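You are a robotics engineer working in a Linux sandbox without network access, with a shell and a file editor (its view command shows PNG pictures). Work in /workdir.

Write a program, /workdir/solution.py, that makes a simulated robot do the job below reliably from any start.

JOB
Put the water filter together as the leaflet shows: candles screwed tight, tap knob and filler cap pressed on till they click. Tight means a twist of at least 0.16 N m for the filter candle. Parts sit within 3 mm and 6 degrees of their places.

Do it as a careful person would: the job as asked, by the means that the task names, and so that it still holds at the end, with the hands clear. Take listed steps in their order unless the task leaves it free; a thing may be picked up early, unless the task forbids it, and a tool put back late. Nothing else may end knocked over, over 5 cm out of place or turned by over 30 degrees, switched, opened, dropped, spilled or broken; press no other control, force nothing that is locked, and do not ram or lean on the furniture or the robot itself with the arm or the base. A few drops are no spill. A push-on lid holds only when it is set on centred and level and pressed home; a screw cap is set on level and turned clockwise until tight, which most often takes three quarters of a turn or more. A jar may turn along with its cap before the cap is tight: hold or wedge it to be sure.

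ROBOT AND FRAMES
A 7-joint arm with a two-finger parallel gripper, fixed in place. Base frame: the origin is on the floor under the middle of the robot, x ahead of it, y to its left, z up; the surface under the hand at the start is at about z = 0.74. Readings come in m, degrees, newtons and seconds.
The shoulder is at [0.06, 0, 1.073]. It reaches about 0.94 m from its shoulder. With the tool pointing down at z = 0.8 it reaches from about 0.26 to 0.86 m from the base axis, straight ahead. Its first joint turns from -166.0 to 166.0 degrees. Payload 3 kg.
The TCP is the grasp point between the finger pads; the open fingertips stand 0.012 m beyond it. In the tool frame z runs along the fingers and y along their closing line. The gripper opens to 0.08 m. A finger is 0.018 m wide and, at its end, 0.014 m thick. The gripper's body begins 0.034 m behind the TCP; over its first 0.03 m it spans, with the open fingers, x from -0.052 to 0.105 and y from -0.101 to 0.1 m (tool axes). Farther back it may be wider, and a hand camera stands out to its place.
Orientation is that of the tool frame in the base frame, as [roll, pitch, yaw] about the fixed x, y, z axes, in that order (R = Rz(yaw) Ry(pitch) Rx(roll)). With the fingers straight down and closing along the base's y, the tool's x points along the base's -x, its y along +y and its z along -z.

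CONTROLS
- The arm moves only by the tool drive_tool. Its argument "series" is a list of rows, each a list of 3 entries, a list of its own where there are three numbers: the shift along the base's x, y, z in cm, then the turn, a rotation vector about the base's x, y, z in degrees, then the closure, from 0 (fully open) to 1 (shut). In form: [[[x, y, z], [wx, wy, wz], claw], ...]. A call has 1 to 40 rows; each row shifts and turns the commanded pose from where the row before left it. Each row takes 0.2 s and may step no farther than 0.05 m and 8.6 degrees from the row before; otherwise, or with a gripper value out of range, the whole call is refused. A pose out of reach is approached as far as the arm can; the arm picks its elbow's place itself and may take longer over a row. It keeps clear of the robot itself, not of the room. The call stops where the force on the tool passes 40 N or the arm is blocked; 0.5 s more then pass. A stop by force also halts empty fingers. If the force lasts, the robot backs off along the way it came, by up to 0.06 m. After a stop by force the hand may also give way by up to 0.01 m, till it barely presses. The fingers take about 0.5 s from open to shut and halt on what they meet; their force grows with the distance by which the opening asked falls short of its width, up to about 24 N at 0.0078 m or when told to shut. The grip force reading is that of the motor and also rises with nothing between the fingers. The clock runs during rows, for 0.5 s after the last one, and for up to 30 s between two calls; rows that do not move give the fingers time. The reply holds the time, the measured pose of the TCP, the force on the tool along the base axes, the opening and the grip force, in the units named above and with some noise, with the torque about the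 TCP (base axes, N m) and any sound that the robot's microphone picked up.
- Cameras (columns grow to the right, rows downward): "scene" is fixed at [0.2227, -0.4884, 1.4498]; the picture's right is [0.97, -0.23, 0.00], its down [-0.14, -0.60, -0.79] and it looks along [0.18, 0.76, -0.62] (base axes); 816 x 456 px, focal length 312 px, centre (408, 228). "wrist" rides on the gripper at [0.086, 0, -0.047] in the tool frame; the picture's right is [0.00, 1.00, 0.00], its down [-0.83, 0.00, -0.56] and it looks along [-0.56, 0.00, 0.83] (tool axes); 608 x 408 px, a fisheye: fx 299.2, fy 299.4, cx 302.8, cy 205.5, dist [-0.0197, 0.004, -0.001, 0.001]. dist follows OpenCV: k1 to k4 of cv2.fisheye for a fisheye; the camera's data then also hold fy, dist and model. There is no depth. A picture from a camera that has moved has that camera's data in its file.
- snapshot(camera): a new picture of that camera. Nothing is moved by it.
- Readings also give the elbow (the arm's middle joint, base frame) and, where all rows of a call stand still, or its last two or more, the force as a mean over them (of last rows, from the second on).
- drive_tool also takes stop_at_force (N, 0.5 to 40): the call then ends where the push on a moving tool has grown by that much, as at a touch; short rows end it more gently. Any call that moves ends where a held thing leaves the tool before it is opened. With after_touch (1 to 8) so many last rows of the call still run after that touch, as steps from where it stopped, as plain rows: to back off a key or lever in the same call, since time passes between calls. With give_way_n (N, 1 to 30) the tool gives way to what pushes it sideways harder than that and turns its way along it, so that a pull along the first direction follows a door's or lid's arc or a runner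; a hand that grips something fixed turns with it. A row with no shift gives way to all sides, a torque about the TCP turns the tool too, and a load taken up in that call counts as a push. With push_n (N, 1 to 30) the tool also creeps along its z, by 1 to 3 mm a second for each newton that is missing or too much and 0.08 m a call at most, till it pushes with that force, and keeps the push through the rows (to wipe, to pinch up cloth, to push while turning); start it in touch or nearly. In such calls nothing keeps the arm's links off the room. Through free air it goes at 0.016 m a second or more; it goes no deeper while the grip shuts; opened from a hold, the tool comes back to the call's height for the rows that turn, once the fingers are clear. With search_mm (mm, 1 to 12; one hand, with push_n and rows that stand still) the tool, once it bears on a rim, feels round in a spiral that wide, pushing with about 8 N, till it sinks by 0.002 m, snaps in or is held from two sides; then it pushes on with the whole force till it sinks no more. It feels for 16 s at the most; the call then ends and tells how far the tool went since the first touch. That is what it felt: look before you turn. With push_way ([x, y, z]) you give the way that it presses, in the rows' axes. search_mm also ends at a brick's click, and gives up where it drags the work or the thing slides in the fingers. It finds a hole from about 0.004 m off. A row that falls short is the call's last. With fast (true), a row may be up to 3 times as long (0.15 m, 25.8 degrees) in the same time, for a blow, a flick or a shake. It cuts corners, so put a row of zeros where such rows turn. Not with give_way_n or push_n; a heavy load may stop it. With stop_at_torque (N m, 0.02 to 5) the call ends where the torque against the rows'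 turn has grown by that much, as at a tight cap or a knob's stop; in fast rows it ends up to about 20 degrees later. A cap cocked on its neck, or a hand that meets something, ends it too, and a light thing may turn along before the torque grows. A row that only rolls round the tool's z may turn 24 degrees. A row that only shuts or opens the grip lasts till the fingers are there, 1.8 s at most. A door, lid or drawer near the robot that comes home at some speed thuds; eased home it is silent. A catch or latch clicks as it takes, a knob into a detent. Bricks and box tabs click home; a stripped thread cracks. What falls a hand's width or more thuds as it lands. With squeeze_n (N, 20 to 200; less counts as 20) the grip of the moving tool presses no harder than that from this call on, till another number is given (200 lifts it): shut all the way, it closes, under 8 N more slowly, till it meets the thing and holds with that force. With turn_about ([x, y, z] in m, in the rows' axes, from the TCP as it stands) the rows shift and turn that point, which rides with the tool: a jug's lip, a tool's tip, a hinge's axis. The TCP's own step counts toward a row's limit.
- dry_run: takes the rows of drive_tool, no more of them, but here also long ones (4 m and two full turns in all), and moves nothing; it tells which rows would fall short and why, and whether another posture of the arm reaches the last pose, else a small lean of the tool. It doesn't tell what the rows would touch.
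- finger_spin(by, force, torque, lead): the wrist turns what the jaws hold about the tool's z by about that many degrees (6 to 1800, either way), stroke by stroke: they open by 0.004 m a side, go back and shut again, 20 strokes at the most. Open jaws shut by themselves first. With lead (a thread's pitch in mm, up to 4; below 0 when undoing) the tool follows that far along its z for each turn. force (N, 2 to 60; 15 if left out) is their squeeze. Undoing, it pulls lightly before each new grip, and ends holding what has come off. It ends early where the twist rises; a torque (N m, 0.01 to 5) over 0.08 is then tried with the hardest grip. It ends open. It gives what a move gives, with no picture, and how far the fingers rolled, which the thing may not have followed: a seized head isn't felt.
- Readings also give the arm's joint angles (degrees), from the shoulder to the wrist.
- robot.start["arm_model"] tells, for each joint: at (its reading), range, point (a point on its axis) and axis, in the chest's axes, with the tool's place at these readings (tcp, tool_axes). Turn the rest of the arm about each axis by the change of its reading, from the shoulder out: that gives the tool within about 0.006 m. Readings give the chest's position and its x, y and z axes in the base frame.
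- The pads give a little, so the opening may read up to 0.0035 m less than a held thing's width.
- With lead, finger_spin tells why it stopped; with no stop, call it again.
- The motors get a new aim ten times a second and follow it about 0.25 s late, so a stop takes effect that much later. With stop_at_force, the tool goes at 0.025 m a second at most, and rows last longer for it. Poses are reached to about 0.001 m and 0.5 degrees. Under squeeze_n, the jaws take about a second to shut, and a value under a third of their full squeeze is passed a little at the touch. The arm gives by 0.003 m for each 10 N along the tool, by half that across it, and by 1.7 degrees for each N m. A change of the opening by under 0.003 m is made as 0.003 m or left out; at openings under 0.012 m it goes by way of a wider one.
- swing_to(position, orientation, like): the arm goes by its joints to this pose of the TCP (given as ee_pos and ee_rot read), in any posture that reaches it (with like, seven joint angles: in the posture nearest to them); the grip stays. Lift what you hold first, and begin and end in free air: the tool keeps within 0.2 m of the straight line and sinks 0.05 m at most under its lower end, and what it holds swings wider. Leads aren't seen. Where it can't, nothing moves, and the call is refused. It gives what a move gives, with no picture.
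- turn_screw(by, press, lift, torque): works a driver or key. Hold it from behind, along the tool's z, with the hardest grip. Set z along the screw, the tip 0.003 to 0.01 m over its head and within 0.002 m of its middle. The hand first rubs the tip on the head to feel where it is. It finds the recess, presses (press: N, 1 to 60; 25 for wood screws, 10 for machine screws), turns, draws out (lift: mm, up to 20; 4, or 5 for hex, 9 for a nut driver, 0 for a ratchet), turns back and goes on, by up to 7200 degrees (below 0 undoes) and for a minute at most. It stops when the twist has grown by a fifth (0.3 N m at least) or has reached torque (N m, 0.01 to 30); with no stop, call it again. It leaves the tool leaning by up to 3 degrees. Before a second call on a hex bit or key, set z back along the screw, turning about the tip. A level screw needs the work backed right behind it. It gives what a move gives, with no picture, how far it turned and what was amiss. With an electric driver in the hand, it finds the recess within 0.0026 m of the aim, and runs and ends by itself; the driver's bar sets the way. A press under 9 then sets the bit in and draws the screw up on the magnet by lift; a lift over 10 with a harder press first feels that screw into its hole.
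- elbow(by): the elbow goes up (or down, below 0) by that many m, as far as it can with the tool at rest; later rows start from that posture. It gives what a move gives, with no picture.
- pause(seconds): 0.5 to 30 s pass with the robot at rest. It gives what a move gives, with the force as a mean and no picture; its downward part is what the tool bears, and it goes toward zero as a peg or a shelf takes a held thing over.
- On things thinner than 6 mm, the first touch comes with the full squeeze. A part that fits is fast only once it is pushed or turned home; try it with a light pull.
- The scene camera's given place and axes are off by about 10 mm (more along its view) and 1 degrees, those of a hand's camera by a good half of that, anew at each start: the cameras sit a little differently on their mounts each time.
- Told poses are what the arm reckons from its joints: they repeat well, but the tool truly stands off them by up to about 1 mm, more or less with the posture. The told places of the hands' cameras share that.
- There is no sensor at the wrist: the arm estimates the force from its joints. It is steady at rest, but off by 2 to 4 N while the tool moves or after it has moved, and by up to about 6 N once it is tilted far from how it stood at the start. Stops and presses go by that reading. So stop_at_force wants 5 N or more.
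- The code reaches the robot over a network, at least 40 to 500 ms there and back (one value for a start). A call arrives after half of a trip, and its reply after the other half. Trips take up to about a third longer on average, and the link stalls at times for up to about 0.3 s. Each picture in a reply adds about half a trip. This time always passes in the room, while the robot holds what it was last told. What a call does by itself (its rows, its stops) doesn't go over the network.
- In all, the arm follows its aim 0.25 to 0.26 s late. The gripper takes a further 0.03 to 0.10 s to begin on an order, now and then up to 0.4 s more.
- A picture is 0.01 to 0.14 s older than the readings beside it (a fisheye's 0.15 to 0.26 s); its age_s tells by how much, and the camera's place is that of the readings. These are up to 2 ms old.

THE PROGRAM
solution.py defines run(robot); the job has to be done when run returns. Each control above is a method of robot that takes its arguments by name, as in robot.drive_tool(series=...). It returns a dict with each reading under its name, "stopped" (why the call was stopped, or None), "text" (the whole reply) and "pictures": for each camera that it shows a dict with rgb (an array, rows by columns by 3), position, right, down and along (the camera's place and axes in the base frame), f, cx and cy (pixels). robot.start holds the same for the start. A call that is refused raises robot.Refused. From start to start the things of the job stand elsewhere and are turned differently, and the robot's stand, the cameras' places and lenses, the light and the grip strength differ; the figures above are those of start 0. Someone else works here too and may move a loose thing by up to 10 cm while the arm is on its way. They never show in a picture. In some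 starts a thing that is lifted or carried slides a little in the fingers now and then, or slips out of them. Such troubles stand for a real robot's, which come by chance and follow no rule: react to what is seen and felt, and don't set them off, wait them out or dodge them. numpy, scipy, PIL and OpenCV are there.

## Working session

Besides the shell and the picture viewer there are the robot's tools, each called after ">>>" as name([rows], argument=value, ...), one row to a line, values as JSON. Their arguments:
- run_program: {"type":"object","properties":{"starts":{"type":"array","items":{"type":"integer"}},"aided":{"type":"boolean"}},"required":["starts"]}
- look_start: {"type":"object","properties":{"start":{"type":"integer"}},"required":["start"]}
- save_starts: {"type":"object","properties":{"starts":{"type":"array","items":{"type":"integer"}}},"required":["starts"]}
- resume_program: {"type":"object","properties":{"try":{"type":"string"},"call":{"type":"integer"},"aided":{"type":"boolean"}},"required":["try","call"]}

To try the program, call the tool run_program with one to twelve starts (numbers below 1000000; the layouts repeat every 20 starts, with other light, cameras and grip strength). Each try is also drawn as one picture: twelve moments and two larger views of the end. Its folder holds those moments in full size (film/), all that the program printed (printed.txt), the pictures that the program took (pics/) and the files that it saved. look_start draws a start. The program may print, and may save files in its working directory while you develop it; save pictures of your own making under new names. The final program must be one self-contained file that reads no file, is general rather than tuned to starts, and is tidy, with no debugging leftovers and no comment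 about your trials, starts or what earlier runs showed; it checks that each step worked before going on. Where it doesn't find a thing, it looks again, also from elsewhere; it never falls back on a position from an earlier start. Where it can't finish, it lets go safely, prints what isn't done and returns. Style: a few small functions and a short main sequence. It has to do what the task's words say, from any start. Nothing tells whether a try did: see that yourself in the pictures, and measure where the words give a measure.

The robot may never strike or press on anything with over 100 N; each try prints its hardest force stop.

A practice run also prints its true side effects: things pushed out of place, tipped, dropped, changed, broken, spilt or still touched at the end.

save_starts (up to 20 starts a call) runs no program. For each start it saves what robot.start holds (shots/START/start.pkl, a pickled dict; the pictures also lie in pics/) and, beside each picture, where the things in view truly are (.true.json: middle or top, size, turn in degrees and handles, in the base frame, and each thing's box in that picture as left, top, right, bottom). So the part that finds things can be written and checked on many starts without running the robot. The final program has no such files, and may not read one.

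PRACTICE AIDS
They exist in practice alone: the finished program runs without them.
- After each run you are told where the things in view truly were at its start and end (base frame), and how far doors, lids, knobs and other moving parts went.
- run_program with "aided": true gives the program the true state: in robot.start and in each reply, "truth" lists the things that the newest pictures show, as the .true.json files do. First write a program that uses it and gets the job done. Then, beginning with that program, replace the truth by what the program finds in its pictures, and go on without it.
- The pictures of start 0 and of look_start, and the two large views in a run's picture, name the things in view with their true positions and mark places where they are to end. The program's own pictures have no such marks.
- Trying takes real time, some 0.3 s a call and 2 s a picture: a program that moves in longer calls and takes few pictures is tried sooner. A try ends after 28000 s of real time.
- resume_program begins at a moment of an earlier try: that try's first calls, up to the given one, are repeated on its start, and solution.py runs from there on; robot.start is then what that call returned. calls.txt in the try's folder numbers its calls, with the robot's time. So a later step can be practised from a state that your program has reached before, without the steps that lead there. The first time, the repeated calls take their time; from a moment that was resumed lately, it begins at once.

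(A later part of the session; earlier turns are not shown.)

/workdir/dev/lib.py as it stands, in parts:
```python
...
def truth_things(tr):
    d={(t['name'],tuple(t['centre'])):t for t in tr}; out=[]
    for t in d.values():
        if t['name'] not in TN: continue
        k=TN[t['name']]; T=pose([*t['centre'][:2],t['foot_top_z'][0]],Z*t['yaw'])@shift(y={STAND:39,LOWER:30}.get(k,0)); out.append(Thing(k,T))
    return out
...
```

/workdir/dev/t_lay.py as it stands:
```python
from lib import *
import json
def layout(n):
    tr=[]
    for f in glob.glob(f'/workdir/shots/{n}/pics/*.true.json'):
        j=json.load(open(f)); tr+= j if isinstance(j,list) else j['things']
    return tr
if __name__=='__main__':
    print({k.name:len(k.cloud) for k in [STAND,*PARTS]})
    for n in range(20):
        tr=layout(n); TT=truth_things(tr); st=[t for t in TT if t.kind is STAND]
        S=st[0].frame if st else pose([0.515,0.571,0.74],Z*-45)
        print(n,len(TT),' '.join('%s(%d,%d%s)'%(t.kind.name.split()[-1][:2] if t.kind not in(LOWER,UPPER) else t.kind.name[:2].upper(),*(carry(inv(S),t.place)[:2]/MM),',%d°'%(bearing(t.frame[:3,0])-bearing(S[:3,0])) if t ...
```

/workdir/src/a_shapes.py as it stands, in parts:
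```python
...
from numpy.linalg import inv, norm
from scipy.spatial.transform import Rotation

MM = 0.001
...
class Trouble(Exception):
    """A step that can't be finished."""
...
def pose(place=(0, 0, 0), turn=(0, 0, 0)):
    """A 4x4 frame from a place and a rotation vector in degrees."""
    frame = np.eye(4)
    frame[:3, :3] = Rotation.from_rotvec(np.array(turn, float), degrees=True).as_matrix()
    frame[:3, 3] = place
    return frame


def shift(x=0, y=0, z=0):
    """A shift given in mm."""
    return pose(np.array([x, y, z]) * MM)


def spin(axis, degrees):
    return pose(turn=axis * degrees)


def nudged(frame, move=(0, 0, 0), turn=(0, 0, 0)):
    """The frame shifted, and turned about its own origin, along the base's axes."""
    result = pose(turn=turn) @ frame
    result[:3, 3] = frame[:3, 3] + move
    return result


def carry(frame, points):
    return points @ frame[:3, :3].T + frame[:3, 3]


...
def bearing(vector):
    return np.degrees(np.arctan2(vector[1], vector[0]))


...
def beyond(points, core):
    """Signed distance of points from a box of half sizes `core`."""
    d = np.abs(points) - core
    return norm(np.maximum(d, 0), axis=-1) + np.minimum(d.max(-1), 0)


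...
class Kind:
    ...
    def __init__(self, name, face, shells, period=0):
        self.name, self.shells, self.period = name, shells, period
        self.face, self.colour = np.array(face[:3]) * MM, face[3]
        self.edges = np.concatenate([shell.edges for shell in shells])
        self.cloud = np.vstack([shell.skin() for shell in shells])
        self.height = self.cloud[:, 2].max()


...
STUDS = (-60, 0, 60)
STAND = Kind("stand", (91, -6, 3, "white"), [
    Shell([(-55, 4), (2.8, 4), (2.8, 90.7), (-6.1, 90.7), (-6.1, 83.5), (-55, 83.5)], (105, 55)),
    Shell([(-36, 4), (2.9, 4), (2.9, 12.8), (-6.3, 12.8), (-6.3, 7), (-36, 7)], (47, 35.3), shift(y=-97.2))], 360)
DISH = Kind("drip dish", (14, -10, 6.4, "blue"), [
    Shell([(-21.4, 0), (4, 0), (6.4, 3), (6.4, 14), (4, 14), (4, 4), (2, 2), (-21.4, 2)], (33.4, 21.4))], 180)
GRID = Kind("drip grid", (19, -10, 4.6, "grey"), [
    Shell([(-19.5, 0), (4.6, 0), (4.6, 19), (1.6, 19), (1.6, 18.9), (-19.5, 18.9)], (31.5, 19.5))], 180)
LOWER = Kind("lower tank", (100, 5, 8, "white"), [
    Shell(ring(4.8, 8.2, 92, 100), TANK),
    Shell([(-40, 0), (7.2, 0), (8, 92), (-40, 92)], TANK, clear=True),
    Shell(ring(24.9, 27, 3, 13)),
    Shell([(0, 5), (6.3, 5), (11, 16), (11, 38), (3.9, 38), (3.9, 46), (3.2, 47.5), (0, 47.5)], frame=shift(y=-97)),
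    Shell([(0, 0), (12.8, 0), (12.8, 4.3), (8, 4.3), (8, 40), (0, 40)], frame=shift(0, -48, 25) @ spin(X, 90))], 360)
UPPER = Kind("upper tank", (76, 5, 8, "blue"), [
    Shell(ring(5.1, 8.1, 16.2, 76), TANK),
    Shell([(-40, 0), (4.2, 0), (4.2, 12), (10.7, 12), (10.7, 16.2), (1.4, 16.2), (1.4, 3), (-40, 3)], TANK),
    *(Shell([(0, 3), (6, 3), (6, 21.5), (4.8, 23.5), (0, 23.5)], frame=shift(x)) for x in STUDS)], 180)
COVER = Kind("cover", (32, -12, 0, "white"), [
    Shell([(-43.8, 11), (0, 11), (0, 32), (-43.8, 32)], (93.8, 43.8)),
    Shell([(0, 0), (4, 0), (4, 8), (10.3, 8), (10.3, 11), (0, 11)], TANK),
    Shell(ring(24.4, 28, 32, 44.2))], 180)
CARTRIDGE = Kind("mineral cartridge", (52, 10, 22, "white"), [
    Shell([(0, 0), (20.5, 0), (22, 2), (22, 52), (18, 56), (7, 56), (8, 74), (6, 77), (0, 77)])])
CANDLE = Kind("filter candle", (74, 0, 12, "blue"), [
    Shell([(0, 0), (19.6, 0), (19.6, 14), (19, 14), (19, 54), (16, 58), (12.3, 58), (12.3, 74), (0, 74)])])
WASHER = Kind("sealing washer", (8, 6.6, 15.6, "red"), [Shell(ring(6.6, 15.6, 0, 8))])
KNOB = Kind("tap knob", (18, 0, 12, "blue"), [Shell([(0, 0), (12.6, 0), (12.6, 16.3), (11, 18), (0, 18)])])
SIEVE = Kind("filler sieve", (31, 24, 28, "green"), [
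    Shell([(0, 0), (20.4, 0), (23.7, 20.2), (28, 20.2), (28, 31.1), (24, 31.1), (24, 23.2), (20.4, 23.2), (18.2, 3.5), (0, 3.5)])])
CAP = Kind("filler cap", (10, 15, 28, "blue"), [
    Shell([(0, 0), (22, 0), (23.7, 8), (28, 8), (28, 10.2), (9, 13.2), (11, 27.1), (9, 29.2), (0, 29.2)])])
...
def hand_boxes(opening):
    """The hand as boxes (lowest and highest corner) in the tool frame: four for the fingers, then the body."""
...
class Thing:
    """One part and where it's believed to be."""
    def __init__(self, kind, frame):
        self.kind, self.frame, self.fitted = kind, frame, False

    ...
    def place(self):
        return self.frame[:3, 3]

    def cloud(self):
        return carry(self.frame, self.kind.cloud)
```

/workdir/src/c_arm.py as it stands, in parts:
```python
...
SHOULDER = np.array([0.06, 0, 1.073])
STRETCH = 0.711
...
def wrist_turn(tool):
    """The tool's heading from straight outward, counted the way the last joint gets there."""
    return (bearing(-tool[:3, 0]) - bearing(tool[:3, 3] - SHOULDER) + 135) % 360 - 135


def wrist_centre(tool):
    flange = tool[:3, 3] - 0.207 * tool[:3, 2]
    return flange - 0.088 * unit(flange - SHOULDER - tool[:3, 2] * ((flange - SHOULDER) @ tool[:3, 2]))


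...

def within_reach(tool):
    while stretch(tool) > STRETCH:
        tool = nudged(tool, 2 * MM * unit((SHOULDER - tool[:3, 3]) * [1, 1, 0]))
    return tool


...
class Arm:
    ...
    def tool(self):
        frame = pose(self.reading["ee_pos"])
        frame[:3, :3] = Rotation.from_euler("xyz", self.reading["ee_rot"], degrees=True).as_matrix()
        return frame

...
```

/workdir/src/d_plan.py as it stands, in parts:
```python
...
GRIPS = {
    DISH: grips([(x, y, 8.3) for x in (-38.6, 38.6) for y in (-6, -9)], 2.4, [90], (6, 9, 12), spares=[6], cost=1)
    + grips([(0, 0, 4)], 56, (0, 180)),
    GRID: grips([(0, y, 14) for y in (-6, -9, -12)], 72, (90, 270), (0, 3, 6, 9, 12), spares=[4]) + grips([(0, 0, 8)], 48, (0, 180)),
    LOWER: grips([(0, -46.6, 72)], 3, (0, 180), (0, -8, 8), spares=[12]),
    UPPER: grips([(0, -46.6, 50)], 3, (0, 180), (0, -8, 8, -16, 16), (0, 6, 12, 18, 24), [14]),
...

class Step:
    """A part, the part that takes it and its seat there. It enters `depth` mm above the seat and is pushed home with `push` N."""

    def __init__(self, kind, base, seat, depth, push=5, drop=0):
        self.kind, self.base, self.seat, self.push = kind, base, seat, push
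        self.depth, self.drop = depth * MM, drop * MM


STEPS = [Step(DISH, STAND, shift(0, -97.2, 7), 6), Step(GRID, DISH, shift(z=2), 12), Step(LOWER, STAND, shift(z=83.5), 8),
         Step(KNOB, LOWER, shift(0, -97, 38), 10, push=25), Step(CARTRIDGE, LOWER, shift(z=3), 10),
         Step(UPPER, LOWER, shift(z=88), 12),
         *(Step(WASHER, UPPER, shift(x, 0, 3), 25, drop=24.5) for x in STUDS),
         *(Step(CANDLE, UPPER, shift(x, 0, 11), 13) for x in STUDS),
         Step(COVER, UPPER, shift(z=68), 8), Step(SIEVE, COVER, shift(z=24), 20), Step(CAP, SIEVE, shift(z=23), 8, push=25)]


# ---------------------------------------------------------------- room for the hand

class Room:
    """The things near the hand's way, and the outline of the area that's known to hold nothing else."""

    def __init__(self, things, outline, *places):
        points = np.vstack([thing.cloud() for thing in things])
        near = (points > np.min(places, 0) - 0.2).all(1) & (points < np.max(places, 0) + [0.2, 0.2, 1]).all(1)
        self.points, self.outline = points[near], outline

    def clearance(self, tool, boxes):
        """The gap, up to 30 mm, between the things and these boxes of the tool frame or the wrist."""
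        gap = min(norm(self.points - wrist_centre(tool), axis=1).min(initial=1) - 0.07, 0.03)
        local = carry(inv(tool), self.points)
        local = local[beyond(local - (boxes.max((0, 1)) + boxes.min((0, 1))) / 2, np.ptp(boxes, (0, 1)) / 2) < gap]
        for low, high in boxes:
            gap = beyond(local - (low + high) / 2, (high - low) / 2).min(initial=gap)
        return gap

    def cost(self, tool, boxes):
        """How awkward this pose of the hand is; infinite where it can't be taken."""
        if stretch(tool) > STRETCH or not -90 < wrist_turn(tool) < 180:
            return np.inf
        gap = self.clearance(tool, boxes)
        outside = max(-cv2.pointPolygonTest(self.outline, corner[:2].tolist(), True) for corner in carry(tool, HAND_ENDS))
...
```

```bash
cd /workdir; python3 - <<'E'
s=open('src/c_arm.py').read()
a=s.index('def wrist_centre'); b=s.index('def within_reach')
s=s[:a]+'''def wrist_frame(tool):
    """The wrist's frame with the elbow up: x runs to the tool's axis, y along the housing that stands out sideways."""
    frame, flange = tool @ spin(X, 180), tool[:3, 3] - 0.207 * tool[:3, 2]
    return pose(flange - tool[:3, 3]) @ frame @ spin(Z, bearing((flange - SHOULDER) @ frame[:3, :3])) @ shift(-88)


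def stretch(tool):
    return norm(wrist_frame(tool)[:3, 3] - SHOULDER)


'''+s[b:]
open('src/c_arm.py','w').write(s)
s=open('src/d_plan.py').read()
a=s.index('class Step:')
s=s[:a]+'''class Step:
    """A part, the part that takes it and its seat there. It engages `depth` mm above the seat, is let go `drop` mm
    above it, and is pushed home with `push` N by a hand that leans no more than `lean`."""

    def __init__(self, kind, base, seat, depth, push=5, drop=0, lean=32):
        self.kind, self.base, self.seat, self.push, self.lean = kind, base, seat, push, lean
        self.depth, self.drop = depth * MM, drop * MM


STEPS = [Step(DISH, STAND, shift(0, -97.2, 7), 6), Step(GRID, DISH, shift(z=3.5), 11), Step(LOWER, STAND, shift(z=84), 8),
         Step(KNOB, LOWER, shift(0, -97, 38), 10, push=25, lean=16), Step(CARTRIDGE, LOWER, shift(z=3), 10),
         Step(UPPER, LOWER, shift(z=88), 12),
         *(Step(WASHER, UPPER, shift(x, 0, 3), 25, drop=24.5, lean=0) for x in STUDS),
         *(Step(CANDLE, UPPER, shift(x, 0, 11), 13, lean=0) for x in STUDS),
         Step(COVER, UPPER, shift(z=68), 8), Step(SIEVE, COVER, shift(z=24), 20),
         Step(CAP, SIEVE, shift(z=23), 8, push=25, lean=16)]


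# ---------------------------------------------------------------- room for the hand

HAND_ENDS = np.array([(0, -104, -60), (0, 104, -60), (108, 0, -60), (-52, 0, -60)]) * MM
WRIST_BALLS = np.array([(shift(88) @ spin(Z, swing) @ shift(-88, y))[:3, 3] for swing in (-16, 6) for y in (0, 40, 80)])
BODY = hand_boxes(0)[4:]


class Room:
    """The things near the hand's way, and the outline of the area that's known to hold nothing else."""

    def __init__(self, things, outline, *frames):
        points, places = np.vstack([thing.cloud() for thing in things]), np.array(frames)[:, :3, 3]
        near = (points > places.min(0) - [0.25, 0.25, 0.1]).all(1) & (points < places.max(0) + [0.25, 0.25, 1]).all(1)
        self.points, self.outline = points[near], outline

    def clearance(self, tool, boxes):
        """The gap, up to 30 mm, between the things and the wrist or these boxes of the tool frame."""
        balls = carry(wrist_frame(tool), WRIST_BALLS)
        gap = cdist(self.points[self.points[:, 2] > balls[:, 2].min() - 0.086], balls).min(initial=0.086) - 0.056
        local = carry(inv(tool), self.points)
        local = local[((local > boxes.min((0, 1)) - gap) & (local < boxes.max((0, 1)) + gap)).all(1)]
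        for low, high in boxes:
            gap = beyond(local - (low + high) / 2, (high - low) / 2).min(initial=gap) if gap > 0 else gap
        return gap

    def cost(self, tool, boxes):
        """How awkward this pose of the hand is; infinite where it can't be taken."""
        if stretch(tool) > STRETCH or not -90 < wrist_turn(tool) < 180:
            return np.inf
        gap = self.clearance(tool, boxes)
        outside = max(-cv2.pointPolygonTest(self.outline, corner[:2].tolist(), True) for corner in carry(tool, HAND_ENDS))
        return 12 * MM / gap + (max(outside, 0) / 0.04) ** 2 + ((wrist_turn(tool) - 45) / 150) ** 2 if gap > 2 * MM else np.inf

    def best_release(self, kind, tool, seat):
        """The least awkward pose that brings a part to the seat, if `tool` is the hand's pose on it; and its cost."""
        tools = [seat @ spin(Z, yaw) @ tool for yaw in ([0] if kind.period else range(0, 360, 10))]
        costs = [self.cost(tool, BODY) for tool in tools]
        return tools[np.argmin(costs)], min(costs)


class Bench:
    """The parts that are built in and those that are still loose."""

    def __init__(self, built, loose):
        self.built, self.loose = built, loose
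        points = np.vstack([thing.cloud() for thing in self.things])
        self.area = cv2.convexHull(np.float32(points[:, :2]))
        self.outline = cv2.convexHull(np.float32(np.vstack([points, SHOULDER])[:, :2]))

    @property
    def things(self):
        return self.built + self.loose

    def base(self, step):
        return next(thing for thing in self.built if thing.kind is step.base)

    def room(self, thing, *frames):
        return Room([other for other in self.things if other is not thing], self.outline, *frames)

    def best_grip(self, thing, seat, lean=90):
        """The least awkward grip that can be taken where the thing is and let go at the seat, with its cost."""
        here, there = self.room(thing, thing.frame), self.room(thing, seat)
        best, least, releases = None, 20, {}
        for grip in sorted((grip for grip in GRIPS[thing.kind] if abs(grip.lean) <= lean), key=lambda grip: grip.cost):
            key = grip if thing.kind.period else grip.lean
            if key not in releases and grip.cost < least:
                releases[key] = there.best_release(thing.kind, grip.tool, seat)[1]
            if grip.cost + releases.get(key, np.inf) < least:
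                cost = grip.cost + releases[key] + here.cost(thing.frame @ grip.entry, hand_boxes(grip.opening))
                if cost < least:
                    best, least = grip, cost
        return best, least

    def free_spot(self, thing):
        """A frame on the bench, within easy reach, where the thing would have the most room round it."""
        points = np.vstack([other.cloud()[::5] for other in self.things if other is not thing])
        points[:, 2] -= self.built[0].place[2]

        def openness(frame):
            foot = beyond(carry(inv(frame), points)[:, :2], thing.kind.box[1, :2])
            inside = cv2.pointPolygonTest(self.area, frame[:2, 3].tolist(), True) - thing.kind.box[1, 1]
            return min(3 * foot.min(), (foot - 0.4 * points[:, 2]).min() + 0.03, 10 * inside + 0.1, 0.76 - norm((frame[:3, 3] - SHOULDER)[:2]))
        spots = [self.built[0].frame @ shift(x, y) for x in range(-400, 450, 20) for y in range(-240, 150, 20)]
        return max(spots, key=openness)

    def next_move(self, step):
        """The thing to take, the grip, and None; or a spot to set it aside on where no part can go straight to its seat."""
        seat = nudged(self.base(step).frame @ step.seat, Z * step.drop)
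        wanted = [(thing, *self.best_grip(thing, seat, step.lean)) for thing in self.loose if thing.kind is step.kind]
        thing, grip, cost = min(wanted, key=lambda choice: choice[2])
        if grip and (cost < 10 or thing.aside):
            return thing, grip, None
        for other in sorted(self.loose, key=lambda other: 0 if other is thing else norm(other.place - thing.place) / other.kind.box[1, 2])[:3]:
            spot = self.free_spot(other)
            aside, aside_cost = self.best_grip(other, spot)
            if aside and not other.aside and aside_cost < cost - 3:
                return other, aside, spot
        if grip:
            return thing, grip, None
        raise Trouble(f"the hand has no room to take the {step.kind.name}")
'''
open('src/d_plan.py','w').write(s)
s=open('src/a_shapes.py').read()
s=s.replace("        self.height = self.cloud[:, 2].max()\n","        self.box = np.array([self.cloud.min(0), self.cloud.max(0)])\n").replace("self.kind, self.frame, self.fitted = kind, frame, False","self.kind, self.frame, self.aside = kind, frame, False")
s=s.replace("from scipy.spatial.transform","from scipy.spatial.distance import cdist\nfrom scipy.spatial.transform")
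open('src/a_shapes.py','w').write(s)
E
cd dev; cat > t_grip.py <<'E'
from t_lay import *
for n in map(int,sys.argv[1:]):
    TT=truth_things(layout(n)); t0=time.time()
    if not [t for t in TT if t.kind is STAND]: TT.append(Thing(STAND,pose([0.515,0.571,0.74],Z*-45) if n!=9 else pose([0.769,0.04,0.74],Z*-90)))
    B=Bench([t for t in TT if t.kind is STAND],[t for t in TT if t.kind is not STAND]); out=[]; S=B.built[0].frame
    uv=lambda f:'(%d,%d)'%tuple(carry(inv(S),f[:3,3])[:2]/MM)
    for st in STEPS:
        for _ in range(5):
            try: t,g,spot=B.next_move(st)
            except Trouble as e: out.append('FAIL '+st.kind.name); t=[t for t in B.loose if t.kind is st.kind][0]; break
            gap=B.room(t,t.frame).clearance(t.frame@g.entry,hand_boxes(g.opening))/MM; nm=t.kind.name.split()[-1][:4]
            if spot is None:
                if gap<5: out.append('%s g%.1f'%(nm,gap))
                break
            out.append('%s%s>%s l%d g%.0f'%(nm,uv(t.frame),uv(spot),g.lean,gap)); t.frame=spot; t.aside=True
        t.frame=B.base(st).frame@st.seat; B.loose.remove(t); B.built.append(t)
    print(n,'; '.join(out),'%.0fs'%(time.time()-t0),flush=True)
E
export OMP_NUM_THREADS=1 OPENBLAS_NUM_THREADS=1; timeout 550 python3 t_grip.py 0 1 2 3 4 5 6 7 8 9 > /tmp/a.txt & timeout 550 python3 t_grip.py 10 11 12 13 14 15 16 17 18 19 > /tmp/b.txt; wait; cat /tmp/a.txt /tmp/b.txt
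```

```text
0 wash g3.5; wash g2.9; cand(167,-45)>(-240,-180) l8 g15 4s
1 wash g4.3 3s
2 wash(353,-113)>(-260,-180) l8 g7 4s
3 wash(366,-116)>(-239,-199) l8 g9; cand g2.8 4s
4 grid g2.6; cand(176,-46)>(-259,-179) l8 g17 4s
5 grid g4.5; wash(253,-108)>(-259,-199) l8 g6 4s
6  3s
7  3s
8 cand(152,-7)>(-260,-200) l24 g16 4s
9 wash(168,-57)>(-280,-159) l8 g4; cand(164,6)>(-280,-159) l24 g21 5s
10 cand(157,-35)>(-260,-220) l16 g19 3s
11 grid g3.4; cand(154,62)>(-260,-200) l24 g11 4s
12 wash g3.2; cand(150,-45)>(-260,-180) l8 g10 4s
13 dish(-65,-200)>(-59,-199) l0 g17; cart(-152,-209)>(100,-139) l0 g30; grid(29,-203)>(-99,-199) l0 g18; tank(-302,-107)>(-299,-159) l0 g30; FAIL drip grid 7s
14 dish g2.9; cand(156,-8)>(-239,-199) l24 g19 4s
15 wash g3.7; cand g3.3 3s
16 grid(86,-195)>(0,-200) l0 g30; cand(192,-79)>(-260,-180) l0 g26; cand(261,-56)>(259,-100) l0 g20; cand(373,-53)>(380,-140) l0 g30; FAIL sealing washer 11s
17 cand g2.2; cand(156,-44)>(-260,-180) l8 g12 4s
18 dish g4.3; grid g3.8; wash g3.6 3s
19 dish g3.6; cand(199,-45)>(-240,-219) l8 g17; siev(166,-217)>(-280,-200) l0 g30; cap(250,-203)>(300,-120) l0 g30; FAIL cover 7s
```

```bash
cd /workdir; python3 - <<'E'
s=open('src/d_plan.py').read()
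a=s.index('    def free_spot')
s=s[:a]+'''    def free_spot(self, thing):
        """A frame on the bench, within easy reach, where the thing would have the most room round it."""
        stand, (_, (*half, height)) = self.built[0].frame, thing.kind.box
        points = carry(inv(stand), np.vstack([other.cloud()[::5] for other in self.things if other is not thing]))
        berth = 0.4 * np.maximum(points[:, 2], height)

        def openness(spot):
            place = carry(stand, spot)
            gaps = beyond(points[:, :2] - spot[:2], half)
            inside = cv2.pointPolygonTest(self.area, place[:2].tolist(), True) - half[1]
            return min(3 * gaps.min() - 0.03, (gaps - berth).min(), 10 * inside + 0.1, 0.74 - norm((place - SHOULDER)[:2]))
        return stand @ pose(max((np.array([x, y, 0]) * MM for x in range(-400, 450, 15) for y in range(-240, 150, 15)), key=openness))

    def shut_in(self, step):
        """The loose parts that the hand couldn't get at beside the filter, once this step is done."""
        filter_then = [*self.built, Thing(step.kind, self.base(step).frame @ step.seat)]
        for thing in self.loose:
            room = Room(filter_then, self.outline, thing.frame)
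            usable = (grip for grip in GRIPS[thing.kind] if abs(grip.lean) <= LEANS[thing.kind])
            if thing.kind is not step.kind and all(room.cost(thing.frame @ grip.entry, BODY) > 2.5 for grip in usable):
                yield thing

    def clearing_move(self, thing):
        """Thing, grip and spot for setting the thing aside, or else a neighbour that's in the way; or None."""
        for other in sorted(self.loose, key=lambda other: norm(other.place - thing.place) / other.kind.box[1, 2])[:3]:
            spot = self.free_spot(other)
            grip, cost = self.best_grip(other, spot)
            if cost < 7 and norm(spot[:3, 3] - other.place) > 0.03 and not other.aside:
                return other, grip, spot

    def next_move(self, step):
        """The thing to take next, the grip, and a spot to set it aside on (None where it goes to its seat)."""
        seat = nudged(self.base(step).frame @ step.seat, Z * step.drop)
        wanted = [(thing, *self.best_grip(thing, seat, LEANS[step.kind])) for thing in self.loose if thing.kind is step.kind]
        thing, grip, cost = min(wanted, key=lambda choice: choice[2])
        for cramped in [*self.shut_in(step), *([thing] if cost > 9.5 else [])]:
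            move = None if cramped.aside and grip else self.clearing_move(cramped)
            if move:
                return move
        if not grip:
            raise Trouble(f"the hand has no room to take the {step.kind.name}")
        return thing, grip, None
'''
s=s.replace(''' It engages `depth` mm above the seat, is let go `drop` mm
    above it, and is pushed home with `push` N by a hand that leans no more than `lean`."""''',''' It engages `depth` mm above the seat,
    and is pushed home with `push` N or let go `drop` mm above it."""''').replace("push=5, drop=0, lean=32","push=5, drop=0").replace("self.push, self.lean = kind, base, seat, push, lean","self.push = kind, base, seat, push").replace(", lean=16)",")").replace(", lean=0)",")")
s=s.replace("\n\n\nclass Step:","\nLEANS = {kind: 32 for kind in GRIPS} | {WASHER: 0, CANDLE: 0, KNOB: 16, CAP: 16}\n\n\nclass Step:")
open('src/d_plan.py','w').write(s)
E
cd dev; sed -i "s/out.append('%s%s>%s l%d g%.0f'%(nm,/out.append('[%s]%s%s>%s l%d g%.0f'%(st.kind.name[:3],nm,/" t_grip.py
export OMP_NUM_THREADS=1 OPENBLAS_NUM_THREADS=1; timeout 550 python3 t_grip.py 0 1 2 3 4 5 6 7 8 9 > /tmp/a.txt & timeout 550 python3 t_grip.py 10 11 12 13 14 15 16 17 18 19 > /tmp/b.txt; wait; cat /tmp/a.txt /tmp/b.txt
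```

```text
0 [upp]cand(167,-45)>(-249,-180) l0 g18 4s
1 wash g4.3 3s
2 [sea]wash(353,-113)>(-250,-195) l8 g7 5s
3 [upp]cand(245,-41)>(-249,-194) l0 g30; [sea]wash(366,-116)>(-84,-239) l8 g9 6s
4 grid g2.6; [upp]cand(176,-46)>(-234,-194) l0 g26 4s
5 grid g4.5; [sea]wash(253,-108)>(-264,-209) l8 g6 5s
6  3s
7  4s
8 [low]cand(152,-7)>(-70,-225) l0 g9 5s
9 [upp]wash(168,-57)>(-265,-179) l8 g5; [upp]cand(164,6)>(-144,-195) l0 g14 5s
10 [upp]cand(157,-35)>(-249,-210) l8 g17 4s
11 grid g3.4; [upp]cand(154,62)>(-249,-210) l0 g9 4s
12 [low]cand(150,-45)>(-39,-225) l0 g26 5s
13 [dri]cart(-152,-209)>(-129,-119) l0 g30; [dri]tank(-302,-107)>(-324,-149) l0 g30; FAIL drip dish 10s
14 dish g2.9; [upp]cand(156,-8)>(-249,-194) l8 g15 4s
15 [upp]cand(177,-50)>(-175,-224) l0 g27 4s
16 [dri]cand(192,-79)>(-130,-120) l0 g30; [dri]cand(261,-56)>(260,-90) l0 g30; [dri]wash(152,-6)>(334,-179) l16 g7; [dri]grid(86,-195)>(-24,-209) l0 g30 9s
17 [upp]cand(156,-44)>(-250,-180) l8 g15; [upp]cand(224,-51)>(-129,-210) l0 g30 5s
18 dish g4.3; grid g3.8; [sea]wash(313,-53)>(-265,-209) l0 g4 6s
19 dish g3.6; [low]cove(188,140)>(4,-210) l32 g15; [upp]cand(199,-45)>(-265,-210) l0 g30 5s
```

```bash
cd /workdir; python3 - <<'E'
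s=open('src/d_plan.py').read()
s=s.replace('''        points = carry(inv(stand), np.vstack([other.cloud()[::5] for other in self.things if other is not thing]))
        berth = 0.4 * np.maximum(points[:, 2], height)
''','''        points = carry(inv(stand), np.vstack([other.cloud()[::5] for other in self.things if other is not thing]))
        berth = np.maximum(0.4 * points[:, 2], np.where(beyond(points[:, :2], [0.11, 0.14]) < 0, 1.3, 0.4) * height)
''')
a=s.index('    def shut_in'); b=s.index('    def clearing_move')
s=s[:a]+'''    def shut_in(self, step):
        """The loose parts that would be hard to get at beside the filter, once this step has made it taller."""
        filter_then = [*self.built, Thing(step.kind, self.base(step).frame @ step.seat)]
        for thing in self.loose if step.kind in (LOWER, UPPER) else []:
            room, lean = Room(filter_then, self.outline, thing.frame), LEANS[thing.kind] if step.kind is UPPER else 90
            tools = (thing.frame @ grip.entry for grip in GRIPS[thing.kind] if abs(grip.lean) <= lean)
            if thing.kind is not step.kind and not any(reachable(tool) and room.clearance(tool, BODY) > 8 * MM for tool in tools):
                yield thing

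'''+s[b:]
s=s.replace("        if stretch(tool) > STRETCH or not -90 < wrist_turn(tool) < 180:\n","        if not reachable(tool):\n")
open('src/d_plan.py','w').write(s)
s=open('src/c_arm.py').read()
s=s.replace('''def within_reach''','''def reachable(tool):
    return stretch(tool) <= STRETCH and -90 < wrist_turn(tool) < 180


def within_reach''')
open('src/c_arm.py','w').write(s)
E
cd dev; export OMP_NUM_THREADS=1 OPENBLAS_NUM_THREADS=1; timeout 550 python3 t_grip.py 0 1 2 3 4 5 6 7 8 9 > /tmp/a.txt & timeout 550 python3 t_grip.py 10 11 12 13 14 15 16 17 18 19 > /tmp/b.txt; wait; cat /tmp/a.txt /tmp/b.txt
```

```text
0 [upp]cand(167,-45)>(-265,-180) l0 g18 3s
1 wash g4.3 3s
2 [sea]wash(353,-113)>(-250,-195) l8 g7 4s
3 [upp]cand(151,-70)>(-264,-194) l0 g9; [upp]cand(245,-41)>(-264,-104) l0 g30; [sea]wash(366,-116)>(-84,-239) l8 g9 6s
4 grid g2.6; [upp]cand(176,-46)>(-279,-179) l0 g26 3s
5 grid g4.5; [sea]wash(253,-108)>(-264,-209) l8 g6 4s
6  3s
7  3s
8 [upp]cand(151,-70)>(-280,-195) l0 g8; [upp]cand(152,-7)>(-175,-210) l8 g10 5s
9 [upp]wash(168,-57)>(-265,-179) l8 g5; [upp]cand(164,6)>(-265,-74) l0 g14 5s
10 [upp]cand(157,-35)>(-280,-224) l8 g17 4s
11 grid g3.4; [upp]cand(154,62)>(-280,-210) l0 g9 4s
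12 [upp]cand(150,-45)>(-265,-180) l8 g10 4s
13 [dri]tank(-302,-107)>(-339,-134) l0 g30; FAIL drip dish 7s
14 dish g2.9; [upp]cand(156,-8)>(-279,-194) l8 g15 4s
15 [upp]cand(177,-50)>(-265,-150) l0 g27 3s
16 [dri]grid(86,-195)>(-55,-210) l0 g30; [upp]cand(192,-79)>(-280,-180) l0 g30; [upp]cand(261,-56)>(260,-90) l0 g30; [upp]wash(152,-6)>(-145,-195) l16 g5 9s
17 [upp]cand(156,-44)>(-280,-180) l8 g15; [upp]cand(224,-51)>(-174,-210) l0 g30 5s
18 dish g4.3; grid g3.8; [sea]wash(313,-53)>(-265,-209) l0 g4 4s
19 dish g3.6; [low]cove(188,140)>(-24,-209) l32 g15; [upp]cand(199,-45)>(-280,-210) l0 g30 4s
```

```bash
cd /workdir; python3 - <<'E'
s=open('src/d_plan.py').read()
a=s.index('    def room(self, thing')
s=s[:a]+'''    def room(self, absent, *frames):
        return Room([thing for thing in self.things if thing not in absent], self.outline, *frames)

    def best_grip(self, thing, seat, lean=90, absent=()):
        """The least awkward grip that can be taken where the thing is and let go at the seat, with its cost."""
        here, there = self.room([thing, *absent], thing.frame), self.room([thing, *absent], seat)
        best, least, releases = None, 20, {}
        for grip in sorted((grip for grip in GRIPS[thing.kind] if abs(grip.lean) <= lean), key=lambda grip: grip.cost):
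            key = grip if thing.kind.period else grip.lean
            if key not in releases and grip.cost < least:
                releases[key] = there.best_release(thing.kind, grip.tool, seat)[1]
            if grip.cost + releases.get(key, np.inf) < least:
                cost = grip.cost + releases[key] + here.cost(thing.frame @ grip.entry, hand_boxes(grip.opening))
                if cost < least:
                    best, least = grip, cost
        return best, least

    def free_spot(self, thing):
        """A frame on the bench, within easy reach, where the thing would have the most room round it."""
        stand, (*half, height) = self.built[0].frame, thing.kind.box[1]
        points = carry(inv(stand), np.vstack([other.cloud()[::5] for other in self.things if other is not thing]))
        berth = 0.4 * np.maximum(points[:, 2], height)

        def openness(spot):
            place, gaps = carry(stand, spot), beyond(points[:, :2] - spot[:2], half)
            inside = cv2.pointPolygonTest(self.area, place[:2].tolist(), True) - half[1]
            from_tray = beyond(spot[:2] + [0, 0.135], np.add(half, [0.145, 0.08])) if height > 0.045 else 1
            return min(3 * gaps.min() - 0.03, (gaps - berth).min(), 10 * inside + 0.1, 10 * from_tray + 0.1,
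                       0.74 - norm((place - SHOULDER)[:2]))
        spots = (np.array([x, y, 0]) * MM for x in range(-400, 450, 15) for y in range(-240, 150, 15))
        return stand @ pose(max(spots, key=openness))

    def shut_in(self, step):
        """The loose parts that would be hard to get at beside the filter, once this step has made it taller."""
        filter_then = [*self.built, Thing(step.kind, self.base(step).frame @ step.seat)]
        for thing in self.loose if step.kind in (LOWER, UPPER) else []:
            room, lean = Room(filter_then, self.outline, thing.frame), LEANS[thing.kind] if step.kind is UPPER else 90
            tools = (thing.frame @ grip.entry for grip in GRIPS[thing.kind] if abs(grip.lean) <= lean)
            if thing.kind is not step.kind and not any(reachable(tool) and room.clearance(tool, BODY) > 8 * MM for tool in tools):
                yield thing

    def clearing_move(self, thing, seat):
        """Thing, grip and spot for setting the thing aside, or else the neighbour that most bars it from the seat."""
        near = sorted(self.loose, key=lambda other: norm(other.place - thing.place))[1:5]
        for other in [thing, *sorted(near, key=lambda other: self.best_grip(thing, seat, absent=[other])[1])[:2]]:
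            spot = self.free_spot(other)
            grip, cost = self.best_grip(other, spot)
            if cost < 8 and norm(spot[:3, 3] - other.place) > 0.03 and not other.aside:
                return other, grip, spot

    def next_move(self, step):
        """The thing to take next, the grip, and a spot to set it aside on (None where it goes to its seat)."""
        seat = nudged(self.base(step).frame @ step.seat, Z * step.drop)
        wanted = [(thing, *self.best_grip(thing, seat, LEANS[step.kind])) for thing in self.loose if thing.kind is step.kind]
        thing, grip, cost = min(wanted, key=lambda choice: choice[2])
        cramped = [(other, self.free_spot(other)) for other in self.shut_in(step) if not other.aside]
        for other, goal in cramped + [(thing, seat)] * (cost > (19 if thing.aside else 9.5)):
            move = self.clearing_move(other, goal)
            if move:
                return move
        if not grip:
            raise Trouble(f"the hand has no room to take the {step.kind.name}")
        return thing, grip, None
'''
s=s.replace("cramped + [(thing, seat)] * (cost > (19 if thing.aside else 9.5))","cramped + ([(thing, seat)] if cost > (19 if thing.aside else 9.5) else [])")
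open('src/d_plan.py','w').write(s)
E
cd dev; sed -i 's/B.room(t,t.frame)/B.room([t],t.frame)/' t_grip.py; export OMP_NUM_THREADS=1 OPENBLAS_NUM_THREADS=1; timeout 550 python3 t_grip.py 0 1 2 3 4 5 6 7 8 9 > /tmp/a.txt & timeout 550 python3 t_grip.py 10 11 12 13 14 15 16 17 18 19 > /tmp/b.txt; wait; cat /tmp/a.txt /tmp/b.txt
```

```text
0 [upp]cand(167,-45)>(-249,-180) l0 g18 4s
1 wash g4.3 2s
2 [sea]wash(353,-113)>(-250,-195) l8 g7 4s
3 [upp]cand(151,-70)>(-249,-194) l0 g9; [upp]cand(245,-41)>(-69,-239) l0 g30; [sea]wash(366,-116)>(50,-239) l8 g9 10s
4 grid g2.6; [upp]cand(176,-46)>(-234,-194) l0 g26 4s
5 grid g4.5; [sea]wash(253,-108)>(-264,-209) l8 g6 5s
6  3s
7  3s
8 [upp]cand(151,-70)>(-250,-195) l0 g8; [upp]cand(152,-7)>(-219,-90) l8 g10 11s
9 [upp]wash(168,-57)>(-265,-179) l8 g5; [upp]cand(164,6)>(-234,-74) l0 g14 10s
10 [upp]cand(157,-35)>(-249,-210) l8 g17 6s
11 grid g3.4; [upp]cand(154,62)>(-249,-210) l0 g9 5s
12 [upp]cand(150,-45)>(-250,-180) l8 g10 7s
13 FAIL drip dish 5s
14 dish g2.9; [upp]cand(156,-8)>(-249,-194) l8 g15 7s
15 [upp]cand(177,-50)>(-175,-224) l0 g27 4s
16 [dri]grid(86,-195)>(-24,-209) l0 g30; [upp]cand(192,-79)>(-250,-180) l0 g30; [upp]cove(312,50)>(-295,-89) l8 g23; [upp]wash(152,-6)>(-100,-210) l24 g18 17s
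17 [upp]cand(156,-44)>(-250,-180) l8 g15; [upp]cand(224,-51)>(-219,-90) l0 g30 9s
18 dish g4.3; grid g3.8; [sea]wash(313,-53)>(-265,-209) l0 g4 5s
19 dish g3.6; [low]cove(188,140)>(4,-210) l32 g15; [upp]cand(199,-45)>(-265,-210) l0 g30 7s
```

```bash
cd /workdir/dev; cat > t13.py <<'E'
from t_lay import *
TT=truth_things(layout(13)); B=Bench([t for t in TT if t.kind is STAND],[t for t in TT if t.kind is not STAND]); S=B.built[0].frame
uv=lambda f:'(%d,%d,%d)'%(*(carry(inv(S),f[:3,3])[:2]/MM),bearing((inv(S)@f)[:3,0]))
for t in B.loose: print(t.kind.name,uv(t.frame),end='; ')
d=[t for t in B.loose if t.kind is DISH][0]; seat=S@STEPS[0].seat
for o in sorted(B.loose,key=lambda o:norm(o.place-d.place))[:5]:
    sp=B.free_spot(o); print('\n',o.kind.name,uv(sp),B.best_grip(o,sp)[1],B.best_grip(d,seat,absent=[o])[1])
E
python3 t13.py
```

```text
drip dish (-65,-200,7); drip grid (29,-203,2); lower tank (-302,-107,-13); mineral cartridge (-152,-209,5); upper tank (-226,107,-2); sealing washer (174,-130,7); sealing washer (309,-77,14); sealing washer (319,-152,-6); cover (245,43,4); filler sieve (168,-211,-28); tap knob (376,-118,25); filter candle (153,-73,8); filter candle (232,-73,16); filter candle (388,-54,6); filler cap (263,-224,-7); 
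 drip dish (245,-149,0) 20 20

 mineral cartridge (-159,-209,0) 1.260137503911717 4.772710988125661

 drip grid (50,-209,0) 1.624851499093862 6.530137121947035

 filler sieve (155,-224,0) 1.2023643581723187 20

 sealing washer (110,-149,0) 3.1796249946036683 20
```

```bash
cd /workdir; python3 - <<'E'
s=open('src/d_plan.py').read()
a=s.index('    def free_spot'); b=s.index('    def shut_in')
s=s[:a]+'''    def free_spot(self, thing, shun):
        """A frame on the bench, within easy reach and away from the place `shun`, with the most room for the thing."""
        stand, (*half, height) = self.built[0].frame, thing.kind.box[1]
        points = carry(inv(stand), np.vstack([other.cloud()[::5] for other in self.things if other is not thing]))
        berth = 0.4 * np.maximum(points[:, 2], height)

        def openness(spot):
            place, gaps = carry(stand, spot), beyond(points[:, :2] - spot[:2], half)
            margins = [gaps.min() - 0.01, cv2.pointPolygonTest(self.area, place[:2].tolist(), True) - half[1] + 0.01,
                       norm((place - shun)[:2]) - 0.11, 0.74 - norm((place - SHOULDER)[:2]),
                       beyond(spot[:2] + [0, 0.135], np.add(half, [0.145, 0.08])) if height > 0.045 else 1]
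            return (gaps - berth).min() if min(margins) > 0 else min(margins) - 1
        spots = (np.array([x, y, 0]) * MM for x in range(-400, 450, 15) for y in range(-240, 150, 15))
        spot = max(spots, key=openness)
        return stand @ pose(spot) if openness(spot) > -1 else thing.frame

'''+s[b:]
s=s.replace("spot = self.free_spot(other)\n","spot = self.free_spot(other, thing.place)\n").replace("if cost < 8 and norm(spot[:3, 3] - other.place) > 0.03 and not other.aside:","if cost < 8 and spot is not other.frame and not other.aside:").replace("(other, self.free_spot(other))","(other, self.free_spot(other, other.place))")
open('src/d_plan.py','w').write(s)
E
cd dev; export OMP_NUM_THREADS=1 OPENBLAS_NUM_THREADS=1; timeout 550 python3 t_grip.py 0 1 2 3 4 5 6 7 8 9 > /tmp/a.txt & timeout 550 python3 t_grip.py 10 11 12 13 14 15 16 17 18 19 > /tmp/b.txt; wait; cat /tmp/a.txt /tmp/b.txt
```

```text
0 [upp]cand(167,-45)>(-310,-165) l0 g18 4s
1 wash g4.3 2s
2 [sea]wash(353,-113)>(-370,-150) l8 g7 4s
3 [upp]cand(151,-70)>(-339,-164) l8 g18; [upp]cand(245,-41)>(-174,-224) l0 g30; [sea]wash(366,-116)>(-54,-240) l8 g9 9s
4 grid g2.6; [upp]cand(176,-46)>(-309,-179) l0 g26 4s
5 grid g4.5; [sea]wash(253,-108)>(-369,-164) l8 g6 5s
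6  2s
7  3s
8 [upp]cand(151,-70)>(-340,-180) l8 g15; [upp]cand(152,-7)>(-175,-224) l8 g10 10s
9 [upp]wash(168,-57)>(-325,-179) l8 g5; [upp]cand(164,6)>(-190,-195) l0 g14 10s
10 [upp]cand(157,-35)>(-370,-195) l8 g17 5s
11 grid g3.4; [upp]cand(154,62)>(-325,-210) l0 g9 5s
12 [upp]cand(150,-45)>(-280,-180) l8 g10 6s
13 [dri]cart(-152,-209)>(245,-149) l0 g30 4s
14 dish g2.9; [upp]cand(156,-8)>(-339,-194) l8 g15 6s
15 [upp]cand(177,-50)>(-295,-135) l0 g27 5s
16 [dri]grid(86,-195)>(-40,-209) l0 g30; [upp]cand(192,-79)>(-294,-195) l0 g30; [upp]cove(312,50)>(-310,-104) l8 g23; [upp]wash(152,-6)>(-129,-210) l24 g18 17s
17 [upp]cand(156,-44)>(-310,-179) l8 g15; [upp]cand(224,-51)>(-174,-210) l0 g30 8s
18 dish g4.3; grid g3.8; [sea]wash(313,-53)>(-370,-150) l0 g4 5s
19 dish g3.6; [low]cove(188,140)>(4,-210) l32 g15; [upp]cand(199,-45)>(-310,-224) l0 g30 7s
```

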